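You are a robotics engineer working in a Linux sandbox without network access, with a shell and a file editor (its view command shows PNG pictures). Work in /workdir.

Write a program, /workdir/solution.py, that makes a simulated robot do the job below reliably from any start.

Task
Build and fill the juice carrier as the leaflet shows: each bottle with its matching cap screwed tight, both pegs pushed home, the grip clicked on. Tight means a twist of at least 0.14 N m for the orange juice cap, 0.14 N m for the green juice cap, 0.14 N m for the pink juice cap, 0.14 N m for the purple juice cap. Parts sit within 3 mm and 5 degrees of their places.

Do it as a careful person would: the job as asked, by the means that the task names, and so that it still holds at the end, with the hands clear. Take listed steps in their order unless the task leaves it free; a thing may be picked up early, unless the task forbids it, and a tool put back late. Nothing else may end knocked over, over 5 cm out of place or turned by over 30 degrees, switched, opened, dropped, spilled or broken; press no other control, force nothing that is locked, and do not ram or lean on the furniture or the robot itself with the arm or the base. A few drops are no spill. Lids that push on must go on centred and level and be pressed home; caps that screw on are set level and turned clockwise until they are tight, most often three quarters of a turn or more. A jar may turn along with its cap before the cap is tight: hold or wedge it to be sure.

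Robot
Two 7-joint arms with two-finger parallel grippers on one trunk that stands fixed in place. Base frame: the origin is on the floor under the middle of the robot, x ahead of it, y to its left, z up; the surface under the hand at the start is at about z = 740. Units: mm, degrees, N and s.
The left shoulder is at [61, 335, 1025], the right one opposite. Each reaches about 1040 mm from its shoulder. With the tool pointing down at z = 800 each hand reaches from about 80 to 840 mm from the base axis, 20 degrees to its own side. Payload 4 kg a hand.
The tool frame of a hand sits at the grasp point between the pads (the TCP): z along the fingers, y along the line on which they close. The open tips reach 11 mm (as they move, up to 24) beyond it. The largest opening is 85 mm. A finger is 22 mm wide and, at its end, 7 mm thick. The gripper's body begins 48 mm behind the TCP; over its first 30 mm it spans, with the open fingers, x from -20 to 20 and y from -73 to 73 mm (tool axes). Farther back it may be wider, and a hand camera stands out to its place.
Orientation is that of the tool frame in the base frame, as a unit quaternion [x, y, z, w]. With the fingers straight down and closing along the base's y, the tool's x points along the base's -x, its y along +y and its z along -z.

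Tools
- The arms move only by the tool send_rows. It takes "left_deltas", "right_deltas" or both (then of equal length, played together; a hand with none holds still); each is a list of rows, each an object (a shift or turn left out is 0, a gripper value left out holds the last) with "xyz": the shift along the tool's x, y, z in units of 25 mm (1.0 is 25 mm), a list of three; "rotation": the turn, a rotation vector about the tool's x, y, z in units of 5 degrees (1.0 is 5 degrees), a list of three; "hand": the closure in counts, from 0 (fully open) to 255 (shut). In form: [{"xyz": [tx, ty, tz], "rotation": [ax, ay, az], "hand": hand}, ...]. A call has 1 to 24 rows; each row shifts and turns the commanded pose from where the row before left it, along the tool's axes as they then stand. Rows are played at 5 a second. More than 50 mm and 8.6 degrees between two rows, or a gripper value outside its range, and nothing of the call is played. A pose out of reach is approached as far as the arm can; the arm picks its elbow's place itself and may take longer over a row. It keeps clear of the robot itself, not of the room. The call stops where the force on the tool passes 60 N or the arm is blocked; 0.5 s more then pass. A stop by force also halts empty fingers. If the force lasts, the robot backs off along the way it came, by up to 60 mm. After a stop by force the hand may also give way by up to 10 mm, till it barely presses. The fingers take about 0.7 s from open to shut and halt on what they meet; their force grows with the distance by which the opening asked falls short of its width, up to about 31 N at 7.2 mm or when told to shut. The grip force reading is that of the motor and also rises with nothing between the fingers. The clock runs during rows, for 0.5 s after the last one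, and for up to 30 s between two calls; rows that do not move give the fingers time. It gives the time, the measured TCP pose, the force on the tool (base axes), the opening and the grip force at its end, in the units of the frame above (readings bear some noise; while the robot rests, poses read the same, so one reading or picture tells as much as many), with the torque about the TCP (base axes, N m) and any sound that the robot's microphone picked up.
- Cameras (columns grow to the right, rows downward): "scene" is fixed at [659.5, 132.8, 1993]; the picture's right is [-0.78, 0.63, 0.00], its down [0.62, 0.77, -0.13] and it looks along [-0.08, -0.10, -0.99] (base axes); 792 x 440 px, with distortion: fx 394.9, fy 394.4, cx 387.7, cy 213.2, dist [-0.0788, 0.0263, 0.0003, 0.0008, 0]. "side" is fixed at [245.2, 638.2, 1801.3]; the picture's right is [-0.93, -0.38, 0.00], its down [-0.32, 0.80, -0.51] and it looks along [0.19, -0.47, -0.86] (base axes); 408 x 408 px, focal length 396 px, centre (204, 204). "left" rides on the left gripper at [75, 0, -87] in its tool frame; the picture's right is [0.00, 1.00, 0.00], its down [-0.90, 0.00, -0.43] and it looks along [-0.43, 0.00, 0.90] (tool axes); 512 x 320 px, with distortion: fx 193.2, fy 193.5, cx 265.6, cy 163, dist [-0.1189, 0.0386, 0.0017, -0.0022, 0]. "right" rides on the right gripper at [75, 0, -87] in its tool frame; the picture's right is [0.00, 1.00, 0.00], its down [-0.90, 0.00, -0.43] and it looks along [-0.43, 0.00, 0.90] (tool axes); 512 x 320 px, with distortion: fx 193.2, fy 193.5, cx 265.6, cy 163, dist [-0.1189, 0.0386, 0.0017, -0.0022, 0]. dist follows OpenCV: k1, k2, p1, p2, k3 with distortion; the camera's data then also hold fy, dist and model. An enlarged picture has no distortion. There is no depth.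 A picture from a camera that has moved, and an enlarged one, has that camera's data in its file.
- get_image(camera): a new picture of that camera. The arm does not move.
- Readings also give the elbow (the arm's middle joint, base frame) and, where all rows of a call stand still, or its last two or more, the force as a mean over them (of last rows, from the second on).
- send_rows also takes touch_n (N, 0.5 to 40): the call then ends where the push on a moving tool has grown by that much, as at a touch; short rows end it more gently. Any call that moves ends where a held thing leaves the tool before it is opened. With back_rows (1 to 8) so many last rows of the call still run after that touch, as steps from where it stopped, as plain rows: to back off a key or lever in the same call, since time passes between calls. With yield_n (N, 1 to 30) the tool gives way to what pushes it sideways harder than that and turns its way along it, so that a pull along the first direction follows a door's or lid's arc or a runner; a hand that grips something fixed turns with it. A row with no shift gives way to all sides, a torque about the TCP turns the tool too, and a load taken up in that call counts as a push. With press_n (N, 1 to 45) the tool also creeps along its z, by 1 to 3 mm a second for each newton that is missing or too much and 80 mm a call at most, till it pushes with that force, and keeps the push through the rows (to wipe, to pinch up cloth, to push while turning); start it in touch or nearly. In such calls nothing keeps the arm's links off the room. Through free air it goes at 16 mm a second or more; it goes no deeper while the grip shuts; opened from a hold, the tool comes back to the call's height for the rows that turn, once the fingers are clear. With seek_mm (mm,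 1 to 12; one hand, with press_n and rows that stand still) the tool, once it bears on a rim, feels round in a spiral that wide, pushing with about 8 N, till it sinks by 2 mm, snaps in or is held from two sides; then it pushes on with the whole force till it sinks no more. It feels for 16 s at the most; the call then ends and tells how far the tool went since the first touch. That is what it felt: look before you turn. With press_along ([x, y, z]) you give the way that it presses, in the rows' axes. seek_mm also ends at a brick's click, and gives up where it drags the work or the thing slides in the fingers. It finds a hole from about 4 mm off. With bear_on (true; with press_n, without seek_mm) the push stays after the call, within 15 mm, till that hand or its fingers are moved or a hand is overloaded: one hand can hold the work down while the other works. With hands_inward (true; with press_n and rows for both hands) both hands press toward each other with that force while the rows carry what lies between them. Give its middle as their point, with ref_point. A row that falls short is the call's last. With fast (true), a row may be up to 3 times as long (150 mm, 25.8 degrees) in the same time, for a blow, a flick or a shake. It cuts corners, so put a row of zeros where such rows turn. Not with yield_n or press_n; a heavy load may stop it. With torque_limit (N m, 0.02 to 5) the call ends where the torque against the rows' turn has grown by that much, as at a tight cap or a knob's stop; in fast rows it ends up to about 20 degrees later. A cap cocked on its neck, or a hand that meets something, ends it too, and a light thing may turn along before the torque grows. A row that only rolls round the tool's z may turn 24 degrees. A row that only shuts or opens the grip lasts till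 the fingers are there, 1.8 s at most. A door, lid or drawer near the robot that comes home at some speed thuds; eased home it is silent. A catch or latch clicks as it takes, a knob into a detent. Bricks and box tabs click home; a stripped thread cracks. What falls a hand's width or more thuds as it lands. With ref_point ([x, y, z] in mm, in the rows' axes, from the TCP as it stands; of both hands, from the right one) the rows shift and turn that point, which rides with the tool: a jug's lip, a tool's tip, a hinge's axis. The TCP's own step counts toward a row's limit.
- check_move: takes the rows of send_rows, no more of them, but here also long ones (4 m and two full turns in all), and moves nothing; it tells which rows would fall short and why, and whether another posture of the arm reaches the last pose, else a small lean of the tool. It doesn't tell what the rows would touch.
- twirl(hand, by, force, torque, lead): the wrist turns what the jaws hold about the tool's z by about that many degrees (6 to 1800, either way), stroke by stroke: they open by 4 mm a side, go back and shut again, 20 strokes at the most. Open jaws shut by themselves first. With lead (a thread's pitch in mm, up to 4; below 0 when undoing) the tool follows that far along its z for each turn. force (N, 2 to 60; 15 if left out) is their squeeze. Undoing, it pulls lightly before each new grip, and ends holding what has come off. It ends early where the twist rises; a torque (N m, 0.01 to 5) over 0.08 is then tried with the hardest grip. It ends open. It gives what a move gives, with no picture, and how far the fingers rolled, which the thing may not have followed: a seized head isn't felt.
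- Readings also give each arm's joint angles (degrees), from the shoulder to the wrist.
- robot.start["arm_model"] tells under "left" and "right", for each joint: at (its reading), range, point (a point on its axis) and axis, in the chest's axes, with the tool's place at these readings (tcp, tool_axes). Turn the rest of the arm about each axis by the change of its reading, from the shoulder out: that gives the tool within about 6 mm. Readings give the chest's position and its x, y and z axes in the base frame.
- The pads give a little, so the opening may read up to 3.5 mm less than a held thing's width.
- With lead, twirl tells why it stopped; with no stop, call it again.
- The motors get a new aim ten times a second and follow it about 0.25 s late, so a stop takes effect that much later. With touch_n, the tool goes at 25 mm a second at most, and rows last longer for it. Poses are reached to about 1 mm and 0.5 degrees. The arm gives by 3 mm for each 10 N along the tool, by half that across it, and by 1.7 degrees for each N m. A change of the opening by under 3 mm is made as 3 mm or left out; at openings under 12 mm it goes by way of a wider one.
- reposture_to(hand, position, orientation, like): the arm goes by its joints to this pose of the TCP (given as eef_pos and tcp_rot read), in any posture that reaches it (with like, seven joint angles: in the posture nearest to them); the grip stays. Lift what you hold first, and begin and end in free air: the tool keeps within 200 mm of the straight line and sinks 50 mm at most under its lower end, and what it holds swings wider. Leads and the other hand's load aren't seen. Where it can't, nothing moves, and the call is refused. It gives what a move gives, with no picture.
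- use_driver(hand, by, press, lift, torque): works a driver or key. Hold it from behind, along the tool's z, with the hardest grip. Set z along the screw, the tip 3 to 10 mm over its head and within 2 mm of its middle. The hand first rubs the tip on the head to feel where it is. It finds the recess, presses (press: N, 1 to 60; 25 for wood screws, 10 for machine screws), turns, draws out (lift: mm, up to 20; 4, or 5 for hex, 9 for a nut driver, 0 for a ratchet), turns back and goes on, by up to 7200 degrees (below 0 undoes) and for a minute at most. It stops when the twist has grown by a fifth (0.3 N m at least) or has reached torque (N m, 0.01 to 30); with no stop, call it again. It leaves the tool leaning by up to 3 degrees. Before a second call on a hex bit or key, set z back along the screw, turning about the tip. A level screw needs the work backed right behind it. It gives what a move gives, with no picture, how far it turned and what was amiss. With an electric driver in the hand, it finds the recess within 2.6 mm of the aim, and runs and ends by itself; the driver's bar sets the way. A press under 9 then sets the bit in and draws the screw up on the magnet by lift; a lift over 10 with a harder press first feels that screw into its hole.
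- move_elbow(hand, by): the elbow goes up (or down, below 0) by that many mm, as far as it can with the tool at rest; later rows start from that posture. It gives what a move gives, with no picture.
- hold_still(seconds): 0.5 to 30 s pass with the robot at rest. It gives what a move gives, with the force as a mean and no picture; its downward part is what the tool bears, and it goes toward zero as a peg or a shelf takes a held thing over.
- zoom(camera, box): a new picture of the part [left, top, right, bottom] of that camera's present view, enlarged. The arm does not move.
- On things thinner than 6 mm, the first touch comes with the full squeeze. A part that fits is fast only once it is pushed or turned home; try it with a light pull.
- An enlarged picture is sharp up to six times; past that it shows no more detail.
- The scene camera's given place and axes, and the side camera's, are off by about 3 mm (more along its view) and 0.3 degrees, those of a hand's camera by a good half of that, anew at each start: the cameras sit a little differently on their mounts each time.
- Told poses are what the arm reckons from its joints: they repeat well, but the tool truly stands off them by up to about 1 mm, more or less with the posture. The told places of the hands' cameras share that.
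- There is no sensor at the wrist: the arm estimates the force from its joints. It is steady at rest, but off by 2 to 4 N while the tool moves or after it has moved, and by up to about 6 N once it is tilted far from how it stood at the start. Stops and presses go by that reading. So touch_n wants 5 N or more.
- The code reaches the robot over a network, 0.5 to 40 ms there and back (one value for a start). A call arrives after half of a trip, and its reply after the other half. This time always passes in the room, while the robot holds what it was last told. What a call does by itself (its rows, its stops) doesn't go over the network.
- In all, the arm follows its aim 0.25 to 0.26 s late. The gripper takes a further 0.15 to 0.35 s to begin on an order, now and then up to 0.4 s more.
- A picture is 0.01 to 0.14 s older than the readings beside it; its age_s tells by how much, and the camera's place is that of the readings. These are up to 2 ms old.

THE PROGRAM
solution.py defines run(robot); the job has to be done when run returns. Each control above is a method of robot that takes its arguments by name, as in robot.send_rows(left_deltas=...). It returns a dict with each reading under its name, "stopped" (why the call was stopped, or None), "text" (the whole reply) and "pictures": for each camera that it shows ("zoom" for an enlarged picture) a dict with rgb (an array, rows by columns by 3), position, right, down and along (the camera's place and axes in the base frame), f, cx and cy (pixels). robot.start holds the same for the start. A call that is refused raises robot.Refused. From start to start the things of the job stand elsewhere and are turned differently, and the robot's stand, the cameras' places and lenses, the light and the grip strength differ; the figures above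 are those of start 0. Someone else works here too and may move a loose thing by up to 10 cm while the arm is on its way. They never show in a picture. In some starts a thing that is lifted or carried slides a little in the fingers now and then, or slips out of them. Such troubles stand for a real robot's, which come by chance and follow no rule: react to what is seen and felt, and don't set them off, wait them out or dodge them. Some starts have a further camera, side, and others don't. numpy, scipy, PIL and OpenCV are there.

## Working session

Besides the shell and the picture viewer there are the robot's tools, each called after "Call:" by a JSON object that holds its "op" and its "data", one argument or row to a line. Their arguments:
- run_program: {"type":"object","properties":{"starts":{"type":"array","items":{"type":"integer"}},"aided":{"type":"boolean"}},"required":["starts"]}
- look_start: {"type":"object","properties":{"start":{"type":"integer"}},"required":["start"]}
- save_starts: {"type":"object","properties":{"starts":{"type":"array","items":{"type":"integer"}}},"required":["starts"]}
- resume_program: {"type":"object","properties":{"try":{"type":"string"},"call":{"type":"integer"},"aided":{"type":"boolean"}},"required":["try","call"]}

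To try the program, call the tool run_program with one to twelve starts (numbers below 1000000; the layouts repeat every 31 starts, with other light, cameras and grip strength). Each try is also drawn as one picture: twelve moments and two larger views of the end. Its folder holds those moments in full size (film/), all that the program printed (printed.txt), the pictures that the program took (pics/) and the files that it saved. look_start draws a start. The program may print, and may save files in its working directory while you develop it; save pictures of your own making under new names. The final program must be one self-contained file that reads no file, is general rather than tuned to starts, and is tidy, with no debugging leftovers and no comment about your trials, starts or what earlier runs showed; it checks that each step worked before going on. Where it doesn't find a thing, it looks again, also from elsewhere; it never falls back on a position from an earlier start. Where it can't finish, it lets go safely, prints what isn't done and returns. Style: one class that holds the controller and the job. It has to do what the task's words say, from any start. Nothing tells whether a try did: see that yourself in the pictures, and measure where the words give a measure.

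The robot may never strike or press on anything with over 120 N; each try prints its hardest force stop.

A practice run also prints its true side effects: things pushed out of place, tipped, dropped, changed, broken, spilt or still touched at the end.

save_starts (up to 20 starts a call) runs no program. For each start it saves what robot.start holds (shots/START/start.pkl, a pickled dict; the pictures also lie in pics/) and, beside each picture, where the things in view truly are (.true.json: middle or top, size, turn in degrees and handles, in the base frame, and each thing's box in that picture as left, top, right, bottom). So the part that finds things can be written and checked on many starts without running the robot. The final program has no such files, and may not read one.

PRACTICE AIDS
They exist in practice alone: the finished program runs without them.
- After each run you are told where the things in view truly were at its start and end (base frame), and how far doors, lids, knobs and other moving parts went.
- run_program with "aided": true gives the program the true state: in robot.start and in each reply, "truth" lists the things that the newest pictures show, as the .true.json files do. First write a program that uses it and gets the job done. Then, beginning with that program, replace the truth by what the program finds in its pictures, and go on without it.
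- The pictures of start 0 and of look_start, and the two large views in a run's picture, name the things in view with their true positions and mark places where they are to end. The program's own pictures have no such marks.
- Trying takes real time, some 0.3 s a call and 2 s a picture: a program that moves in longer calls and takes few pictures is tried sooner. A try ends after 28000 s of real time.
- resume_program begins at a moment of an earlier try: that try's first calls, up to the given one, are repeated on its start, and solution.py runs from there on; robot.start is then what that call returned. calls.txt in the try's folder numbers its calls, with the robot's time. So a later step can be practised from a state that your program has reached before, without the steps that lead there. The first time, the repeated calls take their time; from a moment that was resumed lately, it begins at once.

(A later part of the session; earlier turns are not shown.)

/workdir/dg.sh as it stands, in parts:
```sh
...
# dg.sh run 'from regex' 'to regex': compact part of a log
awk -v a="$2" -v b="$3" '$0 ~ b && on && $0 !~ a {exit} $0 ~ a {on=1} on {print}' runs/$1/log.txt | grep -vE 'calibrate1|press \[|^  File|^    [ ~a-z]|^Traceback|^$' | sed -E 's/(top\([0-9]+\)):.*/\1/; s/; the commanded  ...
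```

Call:
{"op": "run_program", "data": {
  "starts": [31016,7132,9303,18612,40004,40105,40206,40307,40408,40509]
}}

```text
start 31016: the program ran to its end; ended at 1675 s after 780 calls; force stops 0; side effects: none; picture: runs/049_start31016/film.png
truly, at the start (base frame, mm): carrier base middle [648.0, 142.0, 779.0], turned -26.0 degrees; plain slat middle [597.0, 334.0, 767.0], turned -77.0 degrees; green slat middle [563.0, 326.0, 767.0], turned -77.0 degrees; plain slat middle [665.0, 349.0, 767.0], turned -77.0 degrees; green slat middle [631.0, 342.0, 767.0], turned -77.0 degrees; cross divider middle [699.0, 357.0, 782.0], turned -77.0 degrees; handle board middle [738.0, 366.0, 844.0], turned -77.0 degrees; locking peg middle [749.0, 503.0, 748.0], turned -150.0 degrees; locking peg middle [631.0, 456.0, 748.0], turned -44.0 degrees; mango juice bottle middle [426.0, 198.0, 799.0], turned 79.0 degrees; lime juice bottle middle [751.0, -364.0, 799.0], turned 164.0 degrees; guava juice bottle middle [716.0, -60.0, 799.0], turned 91.0 degrees; grape juice bottle middle [620.0, -298.0, 799.0], turned -107.0 degrees; orange juice cap middle [535.0, -125.0, 747.0], turned -47.0 degrees; green juice cap middle [769.0, -173.0, 747.0], turned 172.0 degrees; pink juice cap middle [559.0, -193.0, 747.0], turned -70.0 degrees
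truly, at the end (base frame, mm): carrier base middle [446.0, -1.0, 779.0], turned 88.0 degrees; plain slat middle [508.0, -4.0, 767.0], turned -92.0 degrees; green slat middle [508.0, -4.0, 797.0], turned -92.0 degrees; plain slat middle [383.0, 1.0, 767.0], turned -92.0 degrees; green slat middle [383.0, 1.0, 797.0], turned -92.0 degrees; cross divider middle [446.0, -1.0, 782.0], turned -3.0 degrees; handle board middle [446.0, -1.0, 844.0], turned -92.0 degrees; locking peg middle [449.0, 70.0, 800.0], turned 88.0 degrees; locking peg middle [443.0, -71.0, 800.0], turned -93.0 degrees; mango juice bottle middle [413.0, 33.0, 811.0], turned 86.0 degrees; lime juice bottle middle [411.0, -31.0, 811.0], turned -94.0 degrees; guava juice bottle middle [479.0, -33.0, 811.0], turned 86.0 degrees; grape juice bottle middle [481.0, 29.0, 811.0], turned -94.0 degrees; orange juice cap middle [413.0, 33.0, 865.0], turned -51.0 degrees; green juice cap middle [411.0, -31.0, 865.0], turned -165.0 degrees; pink juice cap middle [479.0, -33.0, 865.0], turned 106.0 degrees
peg 1: the peg 1 slipped out of the fingers
The carrier is built and filled.

start 7132: the program ran to its end; ended at 1622 s after 777 calls; force stops 0; side effects: none; picture: runs/049_start7132/film.png
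truly, at the start (base frame, mm): carrier base middle [709.0, 111.0, 779.0], turned -81.0 degrees; plain slat middle [560.0, 325.0, 767.0], turned -83.0 degrees; green slat middle [526.0, 321.0, 767.0], turned -83.0 degrees; plain slat middle [630.0, 333.0, 767.0], turned -83.0 degrees; green slat middle [595.0, 329.0, 767.0], turned -83.0 degrees; cross divider middle [665.0, 337.0, 782.0], turned -83.0 degrees; handle board middle [704.0, 342.0, 844.0], turned -83.0 degrees; locking peg middle [567.0, 226.0, 748.0], turned -170.0 degrees; locking peg middle [777.0, 473.0, 748.0], turned 18.0 degrees; mango juice bottle middle [704.0, -121.0, 799.0], turned 63.0 degrees; lime juice bottle middle [571.0, 70.0, 799.0], turned 169.0 degrees; guava juice bottle middle [636.0, -19.0, 799.0], turned 112.0 degrees; grape juice bottle middle [678.0, -371.0, 799.0], turned 155.0 degrees; orange juice cap middle [663.0, -219.0, 747.0], turned 41.0 degrees; green juice cap middle [587.0, -372.0, 747.0], turned -126.0 degrees; pink juice cap middle [392.0, -131.0, 747.0], turned -127.0 degrees
truly, at the end (base frame, mm): carrier base middle [406.0, 21.0, 779.0], turned -84.0 degrees; plain slat middle [343.0, 14.0, 767.0], turned -84.0 degrees; green slat middle [344.0, 14.0, 797.0], turned -84.0 degrees; plain slat middle [468.0, 28.0, 767.0], turned -84.0 degrees; green slat middle [468.0, 27.0, 797.0], turned -84.0 degrees; cross divider middle [406.0, 21.0, 782.0], turned 6.0 degrees; handle board middle [405.0, 21.0, 844.0], turned -84.0 degrees; locking peg middle [413.0, -49.0, 800.0], turned -84.0 degrees; locking peg middle [398.0, 91.0, 800.0], turned 96.0 degrees; mango juice bottle middle [443.0, -6.0, 811.0], turned 94.0 degrees; lime juice bottle middle [435.0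, 57.0, 811.0], turned -175.0 degrees; guava juice bottle middle [368.0, 48.0, 811.0], turned -175.0 degrees; grape juice bottle middle [376.0, -15.0, 811.0], turned -175.0 degrees; orange juice cap middle [443.0, -6.0, 865.0], turned 47.0 degrees; green juice cap middle [435.0, 57.0, 865.0], turned 150.0 degrees; pink juice cap middle [369.0, 48.0, 865.0], turned -152.0 degrees
placing the base: the fingers missed the base
plain slat 2: the plain slat 2 has turned in the fingers
The carrier is built and filled.

start 9303: the program ran to its end; ended at 1767 s after 873 calls; force stops 0; side effects: none; picture: runs/049_start9303/film.png
truly, at the start (base frame, mm): carrier base middle [641.0, 122.0, 779.0], turned 173.0 degrees; plain slat middle [626.0, 298.0, 767.0], turned -82.0 degrees; green slat middle [591.0, 293.0, 767.0], turned -82.0 degrees; plain slat middle [695.0, 308.0, 767.0], turned -82.0 degrees; green slat middle [660.0, 303.0, 767.0], turned -82.0 degrees; cross divider middle [730.0, 313.0, 782.0], turned -82.0 degrees; handle board middle [769.0, 318.0, 844.0], turned -82.0 degrees; locking peg middle [539.0, 465.0, 748.0], turned 62.0 degrees; locking peg middle [616.0, 415.0, 748.0], turned -18.0 degrees; mango juice bottle middle [558.0, -50.0, 799.0], turned 87.0 degrees; lime juice bottle middle [778.0, 120.0, 799.0], turned -115.0 degrees; guava juice bottle middle [623.0, -233.0, 799.0], turned -162.0 degrees; grape juice bottle middle [555.0, -134.0, 799.0], turned 77.0 degrees; orange juice cap middle [736.0, -71.0, 747.0], turned -88.0 degrees; green juice cap middle [418.0, -36.0, 747.0], turned 56.0 degrees; pink juice cap middle [725.0, -280.0, 747.0], turned -73.0 degrees
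truly, at the end (base frame, mm): carrier base middle [549.0, 18.0, 779.0], turned -85.0 degrees; plain slat middle [612.0, 23.0, 767.0], turned -85.0 degrees; green slat middle [612.0, 23.0, 797.0], turned -85.0 degrees; plain slat middle [487.0, 12.0, 767.0], turned -85.0 degrees; green slat middle [487.0, 12.0, 797.0], turned -85.0 degrees; cross divider middle [549.0, 18.0, 782.0], turned 5.0 degrees; handle board middle [549.0, 18.0, 844.0], turned -85.0 degrees; locking peg middle [544.0, 88.0, 800.0], turned 95.0 degrees; locking peg middle [556.0, -52.0, 800.0], turned -85.0 degrees; mango juice bottle middle [514.0, 47.0, 811.0], turned 95.0 degrees; lime juice bottle middle [520.0, -17.0, 811.0], turned -176.0 degrees; guava juice bottle middle [586.0, -10.0, 811.0], turned -87.0 degrees; grape juice bottle middle [580.0, 53.0, 811.0], turned 94.0 degrees; orange juice cap middle [514.0, 47.0, 865.0], turned 68.0 degrees; green juice cap middle [520.0, -17.0, 865.0], turned 60.0 degrees; pink juice cap middle [586.0, -10.0, 865.0], turned -130.0 degrees
plain slat 2: the plain slat 2 does not sit right
green slat 1: the green slat 1 does not sit right
The carrier is built and filled.

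start 18612: the program ran to its end; ended at 1558 s after 714 calls; force stops 0; side effects: none; picture: runs/049_start18612/film.png
truly, at the start (base frame, mm): carrier base middle [534.0, 6.0, 779.0], turned 103.0 degrees; plain slat middle [614.0, 188.0, 767.0], turned -90.0 degrees; green slat middle [579.0, 188.0, 767.0], turned -90.0 degrees; plain slat middle [684.0, 188.0, 767.0], turned -90.0 degrees; green slat middle [649.0, 188.0, 767.0], turned -90.0 degrees; cross divider middle [719.0, 187.0, 782.0], turned -90.0 degrees; handle board middle [759.0, 187.0, 844.0], turned -90.0 degrees; locking peg middle [771.0, 295.0, 748.0], turned -125.0 degrees; locking peg middle [472.0, 145.0, 748.0], turned 134.0 degrees; mango juice bottle middle [760.0, -433.0, 799.0], turned 98.0 degrees; lime juice bottle middle [522.0, -137.0, 799.0], turned -19.0 degrees; guava juice bottle middle [619.0, -512.0, 799.0], turned 55.0 degrees; grape juice bottle middle [641.0, -142.0, 799.0], turned -167.0 degrees; orange juice cap middle [414.0, -309.0, 747.0], turned -173.0 degrees; green juice cap middle [656.0, -279.0, 747.0], turned 76.0 degrees; pink juice cap middle [576.0, -261.0, 747.0], turned 146.0 degrees
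truly, at the end (base frame, mm): carrier base middle [440.0, 6.0, 779.0], turned 93.0 degrees; plain slat middle [377.0, 2.0, 767.0], turned -87.0 degrees; green slat middle [377.0, 2.0, 797.0], turned 93.0 degrees; plain slat middle [502.0, 10.0, 767.0], turned -87.0 degrees; green slat middle [502.0, 10.0, 797.0], turned -87.0 degrees; cross divider middle [440.0, 6.0, 782.0], turned 3.0 degrees; handle board middle [440.0, 6.0, 844.0], turned -87.0 degrees; locking peg middle [435.0, 76.0, 799.0], turned 94.0 degrees; locking peg middle [444.0, -64.0, 799.0], turned -88.0 degrees; mango juice bottle middle [475.0, -23.0, 811.0], turned -178.0 degrees; lime juice bottle middle [472.0, 40.0, 811.0], turned 2.0 degrees; guava juice bottle middle [406.0, 37.0, 811.0], turned 92.0 degrees; grape juice bottle middle [410.0, -28.0, 811.0], turned -88.0 degrees; orange juice cap middle [475.0, -23.0, 865.0], turned 128.0 degrees; green juice cap middle [472.0, 40.0, 865.0], turned 47.0 degrees; pink juice cap middle [406.0, 37.0, 865.0], turned 118.0 degrees
green slat 1: the green slat 1 does not sit right
The carrier is built and filled.

start 40004: the program ran to its end; ended at 1484 s after 700 calls; force stops 0; side effects: none; picture: runs/049_start40004/film.png
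truly, at the start (base frame, mm): carrier base middle [497.0, 28.0, 779.0], turned -27.0 degrees; plain slat middle [578.0, 271.0, 767.0], turned -71.0 degrees; green slat middle [545.0, 260.0, 767.0], turned -71.0 degrees; plain slat middle [644.0, 293.0, 767.0], turned -71.0 degrees; green slat middle [611.0, 282.0, 767.0], turned -71.0 degrees; cross divider middle [678.0, 305.0, 782.0], turned -71.0 degrees; handle board middle [715.0, 318.0, 844.0], turned -71.0 degrees; locking peg middle [818.0, 261.0, 748.0], turned -80.0 degrees; locking peg middle [438.0, 209.0, 748.0], turned 86.0 degrees; mango juice bottle middle [530.0, -147.0, 799.0], turned 150.0 degrees; lime juice bottle middle [701.0, -65.0, 799.0], turned -17.0 degrees; guava juice bottle middle [724.0, 116.0, 799.0], turned -107.0 degrees; grape juice bottle middle [548.0, -263.0, 799.0], turned 178.0 degrees; orange juice cap middle [448.0, -351.0, 747.0], turned -117.0 degrees; green juice cap middle [552.0, -349.0, 747.0], turned 32.0 degrees; pink juice cap middle [739.0, -203.0, 747.0], turned 149.0 degrees
truly, at the end (base frame, mm): carrier base middle [449.0, 0.0, 779.0], turned 100.0 degrees; plain slat middle [511.0, 10.0, 767.0], turned -80.0 degrees; green slat middle [510.0, 11.0, 797.0], turned -80.0 degrees; plain slat middle [387.0, -11.0, 767.0], turned -80.0 degrees; green slat middle [387.0, -11.0, 797.0], turned -80.0 degrees; cross divider middle [449.0, 0.0, 782.0], turned 10.0 degrees; handle board middle [448.0, 0.0, 844.0], turned -80.0 degrees; locking peg middle [437.0, 69.0, 799.0], turned 100.0 degrees; locking peg middle [461.0, -69.0, 800.0], turned -80.0 degrees; mango juice bottle middle [410.0, 25.0, 811.0], turned -171.0 degrees; lime juice bottle middle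 [422.0, -36.0, 811.0], turned 9.0 degrees; guava juice bottle middle [488.0, -26.0, 811.0], turned -171.0 degrees; grape juice bottle middle [476.0, 38.0, 811.0], turned 9.0 degrees; orange juice cap middle [410.0, 25.0, 865.0], turned -168.0 degrees; green juice cap middle [422.0, -36.0, 865.0], turned 10.0 degrees; pink juice cap middle [488.0, -26.0, 865.0], turned -143.0 degrees
The carrier is built and filled.

start 40105: the program ran to its end; ended at 1474 s after 714 calls; force stops 0; side effects: none; picture: runs/049_start40105/film.png
truly, at the start (base frame, mm): carrier base middle [619.0, 87.0, 779.0], turned -100.0 degrees; plain slat middle [514.0, 332.0, 767.0], turned -103.0 degrees; green slat middle [479.0, 340.0, 767.0], turned -103.0 degrees; plain slat middle [582.0, 316.0, 767.0], turned -103.0 degrees; green slat middle [548.0, 324.0, 767.0], turned -103.0 degrees; cross divider middle [616.0, 309.0, 782.0], turned -103.0 degrees; handle board middle [655.0, 300.0, 844.0], turned -103.0 degrees; locking peg middle [491.0, 551.0, 748.0], turned 61.0 degrees; locking peg middle [661.0, 475.0, 748.0], turned -71.0 degrees; mango juice bottle middle [748.0, -198.0, 799.0], turned 174.0 degrees; lime juice bottle middle [447.0, -5.0, 799.0], turned -58.0 degrees; guava juice bottle middle [644.0, -265.0, 799.0], turned -17.0 degrees; grape juice bottle middle [759.0, -40.0, 799.0], turned -107.0 degrees; orange juice cap middle [495.0, -221.0, 747.0], turned 68.0 degrees; green juice cap middle [594.0, -50.0, 747.0], turned 12.0 degrees; pink juice cap middle [534.0, -396.0, 747.0], turned -24.0 degrees
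truly, at the end (base frame, mm): carrier base middle [443.0, 1.0, 779.0], turned -87.0 degrees; plain slat middle [381.0, -2.0, 767.0], turned -87.0 degrees; green slat middle [381.0, -2.0, 797.0], turned -87.0 degrees; plain slat middle [506.0, 4.0, 767.0], turned -87.0 degrees; green slat middle [506.0, 4.0, 797.0], turned -87.0 degrees; cross divider middle [444.0, 1.0, 782.0], turned -177.0 degrees; handle board middle [443.0, 1.0, 844.0], turned -87.0 degrees; locking peg middle [440.0, 71.0, 800.0], turned 93.0 degrees; locking peg middle [446.0, -70.0, 800.0], turned -88.0 degrees; mango juice bottle middle [480.0, -29.0, 811.0], turned -178.0 degrees; lime juice bottle middle [475.0, 35.0, 811.0], turned 1.0 degrees; guava juice bottle middle [408.0, 30.0, 811.0], turned 1.0 degrees; grape juice bottle middle [412.0, -33.0, 811.0], turned -89.0 degrees; orange juice cap middle [480.0, -29.0, 865.0], turned 40.0 degrees; green juice cap middle [475.0, 35.0, 865.0], turned -46.0 degrees; pink juice cap middle [408.0, 30.0, 865.0], turned -75.0 degrees
The carrier is built and filled.

start 40206: the program ran to its end; ended at 1484 s after 683 calls; force stops 0; side effects: none; picture: runs/049_start40206/film.png
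truly, at the start (base frame, mm): carrier base middle [431.0, 1.0, 779.0], turned 144.0 degrees; plain slat middle [496.0, 345.0, 767.0], turned -106.0 degrees; green slat middle [463.0, 355.0, 767.0], turned -106.0 degrees; plain slat middle [564.0, 326.0, 767.0], turned -106.0 degrees; green slat middle [530.0, 336.0, 767.0], turned -106.0 degrees; cross divider middle [597.0, 316.0, 782.0], turned -106.0 degrees; handle board middle [636.0, 305.0, 844.0], turned -106.0 degrees; locking peg middle [837.0, 364.0, 748.0], turned -148.0 degrees; locking peg middle [547.0, 180.0, 748.0], turned 15.0 degrees; mango juice bottle middle [836.0, -357.0, 799.0], turned 159.0 degrees; lime juice bottle middle [405.0, -291.0, 799.0], turned 84.0 degrees; guava juice bottle middle [754.0, -107.0, 799.0], turned 130.0 degrees; grape juice bottle middle [413.0, -180.0, 799.0], turned -95.0 degrees; orange juice cap middle [641.0, -90.0, 747.0], turned 150.0 degrees; green juice cap middle [717.0, 52.0, 747.0], turned -135.0 degrees; pink juice cap middle [580.0, -416.0, 747.0], turned -175.0 degrees
truly, at the end (base frame, mm): carrier base middle [444.0, -4.0, 779.0], turned -84.0 degrees; plain slat middle [506.0, 3.0, 767.0], turned 96.0 degrees; green slat middle [506.0, 3.0, 797.0], turned 96.0 degrees; plain slat middle [382.0, -11.0, 767.0], turned 96.0 degrees; green slat middle [382.0, -11.0, 797.0], turned 96.0 degrees; cross divider middle [444.0, -4.0, 782.0], turned -174.0 degrees; handle board middle [444.0, -4.0, 844.0], turned -84.0 degrees; locking peg middle [436.0, 65.0, 799.0], turned 97.0 degrees; locking peg middle [452.0, -74.0, 799.0], turned -84.0 degrees; mango juice bottle middle [407.0, 23.0, 811.0], turned -85.0 degrees; lime juice bottle middle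 [416.0, -39.0, 811.0], turned -175.0 degrees; guava juice bottle middle [482.0, -32.0, 811.0], turned 96.0 degrees; grape juice bottle middle [474.0, 31.0, 811.0], turned -85.0 degrees; orange juice cap middle [407.0, 23.0, 865.0], turned 156.0 degrees; green juice cap middle [416.0, -39.0, 865.0], turned -100.0 degrees; pink juice cap middle [482.0, -32.0, 865.0], turned 72.0 degrees
The carrier is built and filled.

start 40307: the program ran to its end; ended at 2117 s after 942 calls; force stops 0; side effects: none; picture: runs/049_start40307/film.png
truly, at the start (base frame, mm): carrier base middle [690.0, 71.0, 779.0], turned 93.0 degrees; plain slat middle [628.0, 249.0, 767.0], turned -77.0 degrees; green slat middle [594.0, 241.0, 767.0], turned -77.0 degrees; plain slat middle [696.0, 265.0, 767.0], turned -77.0 degrees; green slat middle [662.0, 257.0, 767.0], turned -77.0 degrees; cross divider middle [730.0, 273.0, 782.0], turned -77.0 degrees; handle board middle [769.0, 282.0, 844.0], turned -77.0 degrees; locking peg middle [618.0, 408.0, 748.0], turned 111.0 degrees; locking peg middle [713.0, 428.0, 748.0], turned -94.0 degrees; mango juice bottle middle [761.0, -166.0, 799.0], turned -12.0 degrees; lime juice bottle middle [414.0, -248.0, 799.0], turned 23.0 degrees; guava juice bottle middle [743.0, -82.0, 799.0], turned -80.0 degrees; grape juice bottle middle [535.0, -199.0, 799.0], turned -3.0 degrees; orange juice cap middle [441.0, -467.0, 747.0], turned 179.0 degrees; green juice cap middle [440.0, 37.0, 747.0], turned -64.0 degrees; pink juice cap middle [657.0, -107.0, 747.0], turned 19.0 degrees
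truly, at the end (base frame, mm): carrier base middle [529.0, 23.0, 779.0], turned 87.0 degrees; plain slat middle [466.0, 26.0, 767.0], turned -93.0 degrees; green slat middle [466.0, 26.0, 797.0], turned -93.0 degrees; plain slat middle [591.0, 19.0, 767.0], turned -93.0 degrees; green slat middle [591.0, 20.0, 797.0], turned -93.0 degrees; cross divider middle [529.0, 23.0, 782.0], turned -3.0 degrees; handle board middle [528.0, 23.0, 844.0], turned -93.0 degrees; locking peg middle [532.0, 93.0, 800.0], turned 87.0 degrees; locking peg middle [525.0, -47.0, 800.0], turned -93.0 degrees; mango juice bottle middle [562.0, -10.0, 811.0], turned -4.0 degrees; lime juice bottle middle [564.0, 53.0, 811.0], turned -4.0 degrees; guava juice bottle middle [496.0, 56.0, 811.0], turned -4.0 degrees; grape juice bottle middle [494.0, -7.0, 811.0], turned 86.0 degrees; orange juice cap middle [562.0, -10.0, 865.0], turned 85.0 degrees; green juice cap middle [564.0, 53.0, 865.0], turned -87.0 degrees; pink juice cap middle [496.0, 56.0, 865.0], turned -80.0 degrees
placing the base: the fingers missed the green cap
divider: the divider slipped out of the fingers
green bottle: the green bottle slipped out of the fingers
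green bottle: the fingers missed the green bottle
green bottle: the fingers missed the green bottle
green bottle: the fingers missed the green bottle
green bottle: the fingers missed the green bottle
green bottle: there was no room to grip the green bottle
green bottle: there was no room to grip the green bottle
The carrier is built and filled.

start 40408: the program ran to its end; ended at 1496 s after 692 calls; force stops 0; side effects: none; picture: runs/049_start40408/film.png
truly, at the start (base frame, mm): carrier base middle [573.0, 87.0, 779.0], turned -93.0 degrees; plain slat middle [611.0, 255.0, 767.0], turned -77.0 degrees; green slat middle [577.0, 247.0, 767.0], turned -77.0 degrees; plain slat middle [679.0, 270.0, 767.0], turned -77.0 degrees; green slat middle [645.0, 262.0, 767.0], turned -77.0 degrees; cross divider middle [713.0, 278.0, 782.0], turned -77.0 degrees; handle board middle [752.0, 287.0, 844.0], turned -77.0 degrees; locking peg middle [660.0, 440.0, 748.0], turned -36.0 degrees; locking peg middle [536.0, 377.0, 748.0], turned -179.0 degrees; mango juice bottle middle [369.0, -169.0, 799.0], turned 170.0 degrees; lime juice bottle middle [712.0, -74.0, 799.0], turned 150.0 degrees; guava juice bottle middle [447.0, -103.0, 799.0], turned 163.0 degrees; grape juice bottle middle [639.0, -311.0, 799.0], turned -147.0 degrees; orange juice cap middle [757.0, -200.0, 747.0], turned -86.0 degrees; green juice cap middle [524.0, -240.0, 747.0], turned -47.0 degrees; pink juice cap middle [724.0, -396.0, 747.0], turned -103.0 degrees
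truly, at the end (base frame, mm): carrier base middle [400.0, 34.0, 779.0], turned -90.0 degrees; plain slat middle [337.0, 35.0, 767.0], turned -90.0 degrees; green slat middle [337.0, 35.0, 797.0], turned -90.0 degrees; plain slat middle [463.0, 34.0, 767.0], turned -90.0 degrees; green slat middle [462.0, 34.0, 797.0], turned -90.0 degrees; cross divider middle [400.0, 34.0, 782.0], turned 0.0 degrees; handle board middle [400.0, 34.0, 844.0], turned -90.0 degrees; locking peg middle [400.0, 104.0, 800.0], turned 91.0 degrees; locking peg middle [400.0, -36.0, 799.0], turned -90.0 degrees; mango juice bottle middle [433.0, 3.0, 811.0], turned 179.0 degrees; lime juice bottle middle [434.0, 67.0, 811.0], turned 179.0 degrees; guava juice bottle middle [365.0, 66.0, 811.0], turned 178.0 degrees; grape juice bottle middle [366.0, 3.0, 811.0], turned -91.0 degrees; orange juice cap middle [433.0, 3.0, 865.0], turned -119.0 degrees; green juice cap middle [434.0, 67.0, 865.0], turned -48.0 degrees; pink juice cap middle [365.0, 66.0, 865.0], turned -165.0 degrees
The carrier is built and filled.

start 40509: the program ran to its end; ended at 1574 s after 714 calls; force stops 0; side effects: none; picture: runs/049_start40509/film.png
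truly, at the start (base frame, mm): carrier base middle [630.0, -70.0, 779.0], turned 3.0 degrees; plain slat middle [613.0, 182.0, 767.0], turned -87.0 degrees; green slat middle [578.0, 181.0, 767.0], turned -87.0 degrees; plain slat middle [683.0, 185.0, 767.0], turned -87.0 degrees; green slat middle [648.0, 184.0, 767.0], turned -87.0 degrees; cross divider middle [718.0, 187.0, 782.0], turned -87.0 degrees; handle board middle [758.0, 189.0, 844.0], turned -87.0 degrees; locking peg middle [455.0, 244.0, 748.0], turned 108.0 degrees; locking peg middle [926.0, 220.0, 748.0], turned -42.0 degrees; mango juice bottle middle [666.0, 60.0, 799.0], turned -33.0 degrees; lime juice bottle middle [782.0, 54.0, 799.0], turned -167.0 degrees; guava juice bottle middle [555.0, -286.0, 799.0], turned -19.0 degrees; grape juice bottle middle [457.0, -141.0, 799.0], turned -131.0 degrees; orange juice cap middle [608.0, -440.0, 747.0], turned -172.0 degrees; green juice cap middle [455.0, -437.0, 747.0], turned 88.0 degrees; pink juice cap middle [453.0, -249.0, 747.0], turned -156.0 degrees
truly, at the end (base frame, mm): carrier base middle [443.0, 24.0, 779.0], turned 96.0 degrees; plain slat middle [381.0, 16.0, 767.0], turned -84.0 degrees; green slat middle [381.0, 16.0, 797.0], turned -84.0 degrees; plain slat middle [505.0, 31.0, 767.0], turned -84.0 degrees; green slat middle [505.0, 30.0, 797.0], turned -84.0 degrees; cross divider middle [443.0, 24.0, 782.0], turned -174.0 degrees; handle board middle [443.0, 24.0, 844.0], turned -84.0 degrees; locking peg middle [436.0, 93.0, 800.0], turned 97.0 degrees; locking peg middle [451.0, -46.0, 800.0], turned -84.0 degrees; mango juice bottle middle [481.0, -4.0, 811.0], turned 6.0 degrees; lime juice bottle middle [472.0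, 60.0, 811.0], turned 95.0 degrees; guava juice bottle middle [405.0, 51.0, 811.0], turned 5.0 degrees; grape juice bottle middle [414.0, -13.0, 811.0], turned -85.0 degrees; orange juice cap middle [481.0, -4.0, 865.0], turned 75.0 degrees; green juice cap middle [472.0, 60.0, 865.0], turned -27.0 degrees; pink juice cap middle [405.0, 51.0, 865.0], turned 148.0 degrees
purple cap: the fingers missed the purple cap
The carrier is built and filled.
```

```bash
cd /workdir && cp -r src tmp/src_ctx10b && grep -E "^==|!!|HUNT|take|TOUCH|inspect|shut|truth|check_load" runs/049_start40307/log.txt | sed -e 's/the commanded pose.*//' | cut -c1-210 | sed -n '/== green bottle/,/== purple cap/p'
```

```text
== green bottle call 386 clock 777.3 real 653 cpu 71
   take green bottle right [ 413. -249.  866.   -0.    0. -215.] [ 14.  22.   0. 118.   0.  40. -49.]
  f093 inspect1 green bottle: sup 0.78/171 col 0.52 at [ 413.7 -248.1  740. ] 23.6 d [1.4 0.7 0. ] [-0.  -0.  -1.4]
   [402] shut right 28.9 [ 1.  -0.6 -0.3]
!! green bottle RuntimeError('the green bottle slipped out of the fingers')
== drawing back call 404 clock 806.8 real 674 cpu 73
== green bottle call 405 clock 809.6 real 676 cpu 73
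  f095 HUNT green bottle at [ 557. -106.  760.] views 3: sup 0.83/561 col 0.75 mid [588.1 -81.5 764.3] up [ 1.  0. -0.] cpu 84
   take green bottle left [573. -93. 764.  37. -47. 218.] [  63.   79.    0.   47.   59.   81. -127.]
  f096 inspect1 green bottle: sup 0.85/179 col 0.70 at [ 542.4 -117.1  763.7] -142.0 d [-0.3  0.   0.7] [-0.3 -0.  -0. ]
   [426] shut left 56.4 [-3.8 -3.3  1.7]
!! green bottle RuntimeError('the fingers missed the green bottle')
== drawing back call 427 clock 870.0 real 725 cpu 89
== green bottle call 428 clock 872.8 real 727 cpu 89
  f098 HUNT green bottle at [ 557. -106.  760.] views 3: sup 0.80/587 col 0.72 mid [588.3 -81.  764.2] up [ 0.  1. -0.] cpu 100
   take green bottle left [573. -93. 764.  37. -47. 218.] [  63.   79.    0.   48.   59.   81. -127.]
  f099 inspect1 green bottle: sup 0.88/179 col 0.70 at [ 543.1 -116.5  763.7] -142.1 d [-0.3  0.2  1.2] [-0.2 -0.  -0. ]
   [447] shut left 56.7 [-3.7 -3.2  2.6]
!! green bottle RuntimeError('the fingers missed the green bottle')
== drawing back call 448 clock 935.9 real 774 cpu 104
== green bottle call 449 clock 938.6 real 776 cpu 104
  f101 HUNT green bottle at [ 557. -106.  760.] views 3: sup 0.75/600 col 0.70 mid [588.9 -80.8 764.4] up [ 1. -0. -0.] cpu 115
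   take green bottle left [574. -92. 764.  37. -47. 218.] [  63.   79.    0.   49.   60.   80. -127.]
  f102 inspect1 green bottle: sup 0.88/179 col 0.70 at [ 543.4 -116.4  763.8] -142.1 d [-0.2  0.2  1. ] [ 0.2 -0.  -0. ]
   [469] shut left 52.1 [-2.4 -1.8  5.4]
!! green bottle RuntimeError('the fingers missed the green bottle')
== drawing back call 470 clock 1001.9 real 826 cpu 119
== green bottle call 471 clock 1004.6 real 827 cpu 119
  f104 HUNT green bottle at [ 562. -102.  760.] views 3: sup 0.76/613 col 0.72 mid [592.4 -78.4 763.8] up [ 1.   -0.02  0.  ] cpu 130
   take green bottle left [577. -90. 764.  36. -48. 217.] [  63.   78.    0.   50.   60.   79. -128.]
  f105 inspect1 green bottle: sup 0.85/179 col 0.71 at [ 546.5 -113.4  763.5] -142.6 d [-0.5 -0.1  0.9] [ 0.2 -0.  -0. ]
   [493] shut left 56.4 [-3.7 -2.9  2.4]
!! green bottle RuntimeError('the fingers missed the green bottle')
== drawing back call 494 clock 1069.3 real 877 cpu 135
== green bottle call 495 clock 1072.0 real 878 cpu 135
  f107 HUNT green bottle at [ 560. -103.  760.] views 3: sup 0.76/600 col 0.73 mid [593.3 -77.1 764. ] up [-1.   -0.01  0.01] cpu 146
   take pink cap right [ 656. -107.  765.    0.   -0. -220.] [ 21.  60.   0.  60.  -0.  60. -61.]
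  f108 inspect1 pink cap: sup 0.53/77 col 1.00 at [ 656.5 -107.3  740.1] -0.1 d [0.6 0.1 0.1] [ 0.   0.  -0.1]
   [510] shut right 36.7 [ 0.9 -0.4 -0.9]
  f109 check_load1 pink cap: sup 0.85/67 col -1.00 at [ 580.  -349.5  766.2] -0.3 d [ 0.1  0.1 -0.6] [-0.  -0.2  0. ]
!! green bottle RuntimeError('there was no room to grip the green bottle')
== drawing back call 517 clock 1134.0 real 933 cpu 155
== green bottle call 518 clock 1136.8 real 934 cpu 155
   [527] stopped in row 12 (right hand): TOUCH; 
!! green bottle RuntimeError('there was no room to grip the green bottle')
== drawing back call 529 clock 1167.6 real 962 cpu 164
== green bottle call 530 clock 1170.3 real 964 cpu 164
  f112 HUNT green bottle at [ 535. -147.  760.] views 3: sup 0.78/625 col 0.68 mid [ 567.  -121.9  764.2] up [0.01 1.   0.  ] cpu 174
   take green bottle right [ 564. -124.  779.  -18.   24. -143.] [ 26.  72.   0.  38.   6. 100.  11.]
  f113 inspect1 green bottle: sup 0.65/184 col 0.73 at [ 519.4 -156.5  763.7] -143.6 d [-0.3 -0.4 -0.2] [-0.6  0.   0. ]
   [550] shut right 46.4 [ 1.1  0.2 -0.3]
  f114 check_load1 green bottle: sup 0.60/166 col -1.00 at [ 630.8 -225.4  765.1] -89.9 d [ 0.  0. -0.] [ 0.1 -0.   0.1]
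   take green bottle right [ 630. -225.  866.    0.   -0.  -90.] [11. 46.  0. 72.  0. 63. 79.]
  f115 inspect1 green bottle: sup 0.81/178 col 0.54 at [ 630.5 -225.4  740. ] -89.1 d [0.4 0.5 0. ] [-0.   0.   0.9]
   [562] shut right 28.1 [ 0.2 -0.8 -0.8]
  f118 check_load2 green bottle: sup 0.70/316 col -1.00 at [540.8  60.  829.1] -164.9 d [ 0.2 -0.2 -1.1] [ 0.  -0.5  0.2]
== purple cap call 580 clock 1269.8 real 1046 cpu 177
```

```bash
cd /workdir && grep -h " ease r" runs/049*/log.txt | awk '{print $3,$4}' | sort | uniq -c; grep -h " ease r.* True" runs/049*/log.txt | awk '{print $6}' | sort -n | awk '{a[NR]=$1} END{print a[1],a[int(NR*.05)],a[int(NR/2)],a[int(NR*.95)],a[NR]}'; for r in runs/049*; do awk -v r=$r '/^==/{s=$2" "$3" "$4} /FAULT/{f=s} / ease r.* False/{print r,s,(f==s?"(fault)":""),$0}' $r/log.txt; done | cut -c10-140; grep -h "check_load2.*slat" runs/049*/log.txt | sed -e 's/.* d \[ *//' | awk '{print $1}' | sort -n | tr '\n' ' '; echo; grep -c "no observer" runs/049*/log.txt | tr '\n' ' '
```

```text
     10 r0.8 True
      3 r1.0 False
    209 r1.0 True
      1 r1.6 False
      2 r1.6 True
      1 r2.2 False
      2 r2.2 True
-1.3 -0.7 0.0 0.6 1.5
start31016 plain slat 1 (fault)    [85] ease r1.0 False short 2.9 [-0.3 -0.6  6. ]
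start31016 green slat 1 (fault)    [147] ease r1.0 False short 2.8 [-1.7 -0.4  6. ]
start31016 green slat 1 (fault)    [149] ease r1.6 False short 2.2 [-2.2  0.   4.2]
start31016 green slat 1 (fault)    [151] ease r2.2 False short 1.9 [-0.7  0.4  4.8]
start7132 plain slat 2 (fault)    [111] ease r1.0 False short 2.8 [-0.2  0.3  5.7]
-1.5 -0.6 -0.5 -0.5 -0.5 -0.3 -0.2 -0.2 -0.2 -0.2 -0.1 -0.1 -0.1 -0. 0. 0.1 0.1 0.1 0.1 0.1 0.2 0.2 0.2 0.2 0.4 0.4 0.4 0.5 0.5 0.6 0.7 0.7 0.7 0.7 0.7 0.9 1. 1.1 1.1 1.1 1.1 1.2 1.3 1.3 1.4 2. 2.1 
runs/049_start18612/log.txt:0 runs/049_start31016/log.txt:0 runs/049_start40004/log.txt:0 runs/049_start40105/log.txt:0 runs/049_start40206/log.txt:0 runs/049_start40307/log.txt:0 runs/049_start40408/log.txt:0 runs/049_start40509/log.txt:0 runs/049_start7132/log.txt:0 runs/049_start9303/log.txt:0 
```

```bash
cd /workdir && ls && wc -l src/* && cat final.sh && cat build.sh && grep -n "missed" src/*.py
```

```text
build.sh
caps.sh
dg.sh
dry.py
dry2.py
dry3.py
dry4.py
dry5.py
dv.py
ed.py
explib.py
final.sh
geo.py
hp.py
hunts.py
lg.sh
lint.py
mem.py
mon.sh
mos.py
near.py
pics
runs
sheet.py
shots
solution.py
src
start0
t1.py
t10.py
t11.py
t12.py
t13.py
t14.py
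t15.py
t16.py
t17.py
t18.py
t19.py
t2.py
t20.py
t21.py
t22.py
t23.py
t24.py
t3.py
t4.py
t5.py
t6.py
t7.py
t8.py
t9.py
tmp
verify.py
vis.py
   366 src/a_core.py
   255 src/b_find.py
   197 src/c_parts.py
   629 src/d_arm.py
   175 src/dev.py
   737 src/e_job.py
    66 src/x.py
    36 src/x_dropper.txt
     5 src/y.py
    25 src/z.py
    33 src/z2.py
    29 src/z3.py
  2553 total
#!/bin/bash
# final.sh: joins the sources into the finished solution.py
cd /workdir/src && { cat a_core.py b_find.py c_parts.py d_arm.py e_job.py | grep -vE '^\s*self\.(seen|found|hunted)\('; printf '\n\ndef run(robot):\n    CarrierJob(robot).run()\n'; } > ../solution.py && cd .. && python3 lint.py
#!/bin/bash
# build.sh [tail files]: joins the sources into solution.py
cd /workdir/src && cat a_core.py $(ls b_*.py 2>/dev/null) c_parts.py d_arm.py e_job.py "$@" > ../solution.py && cd .. && python3 -c "
import time; t=time.time(); import solution; print('ok', round(time.time()-t,1))"
src/d_arm.py:145:        self.missed = {hand: [] for hand in SIDE}          # the poses that an arm did not get to
src/d_arm.py:363:        self.missed[hand].append(goal)
src/d_arm.py:369:            norm(place_of(pose - tool)) < 130 and norm(rotvec_of(inv(pose) @ tool)) < 25 for pose in self.missed[hand])
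src/e_job.py:153:            raise Setback(f"the fingers missed the {name}")
```

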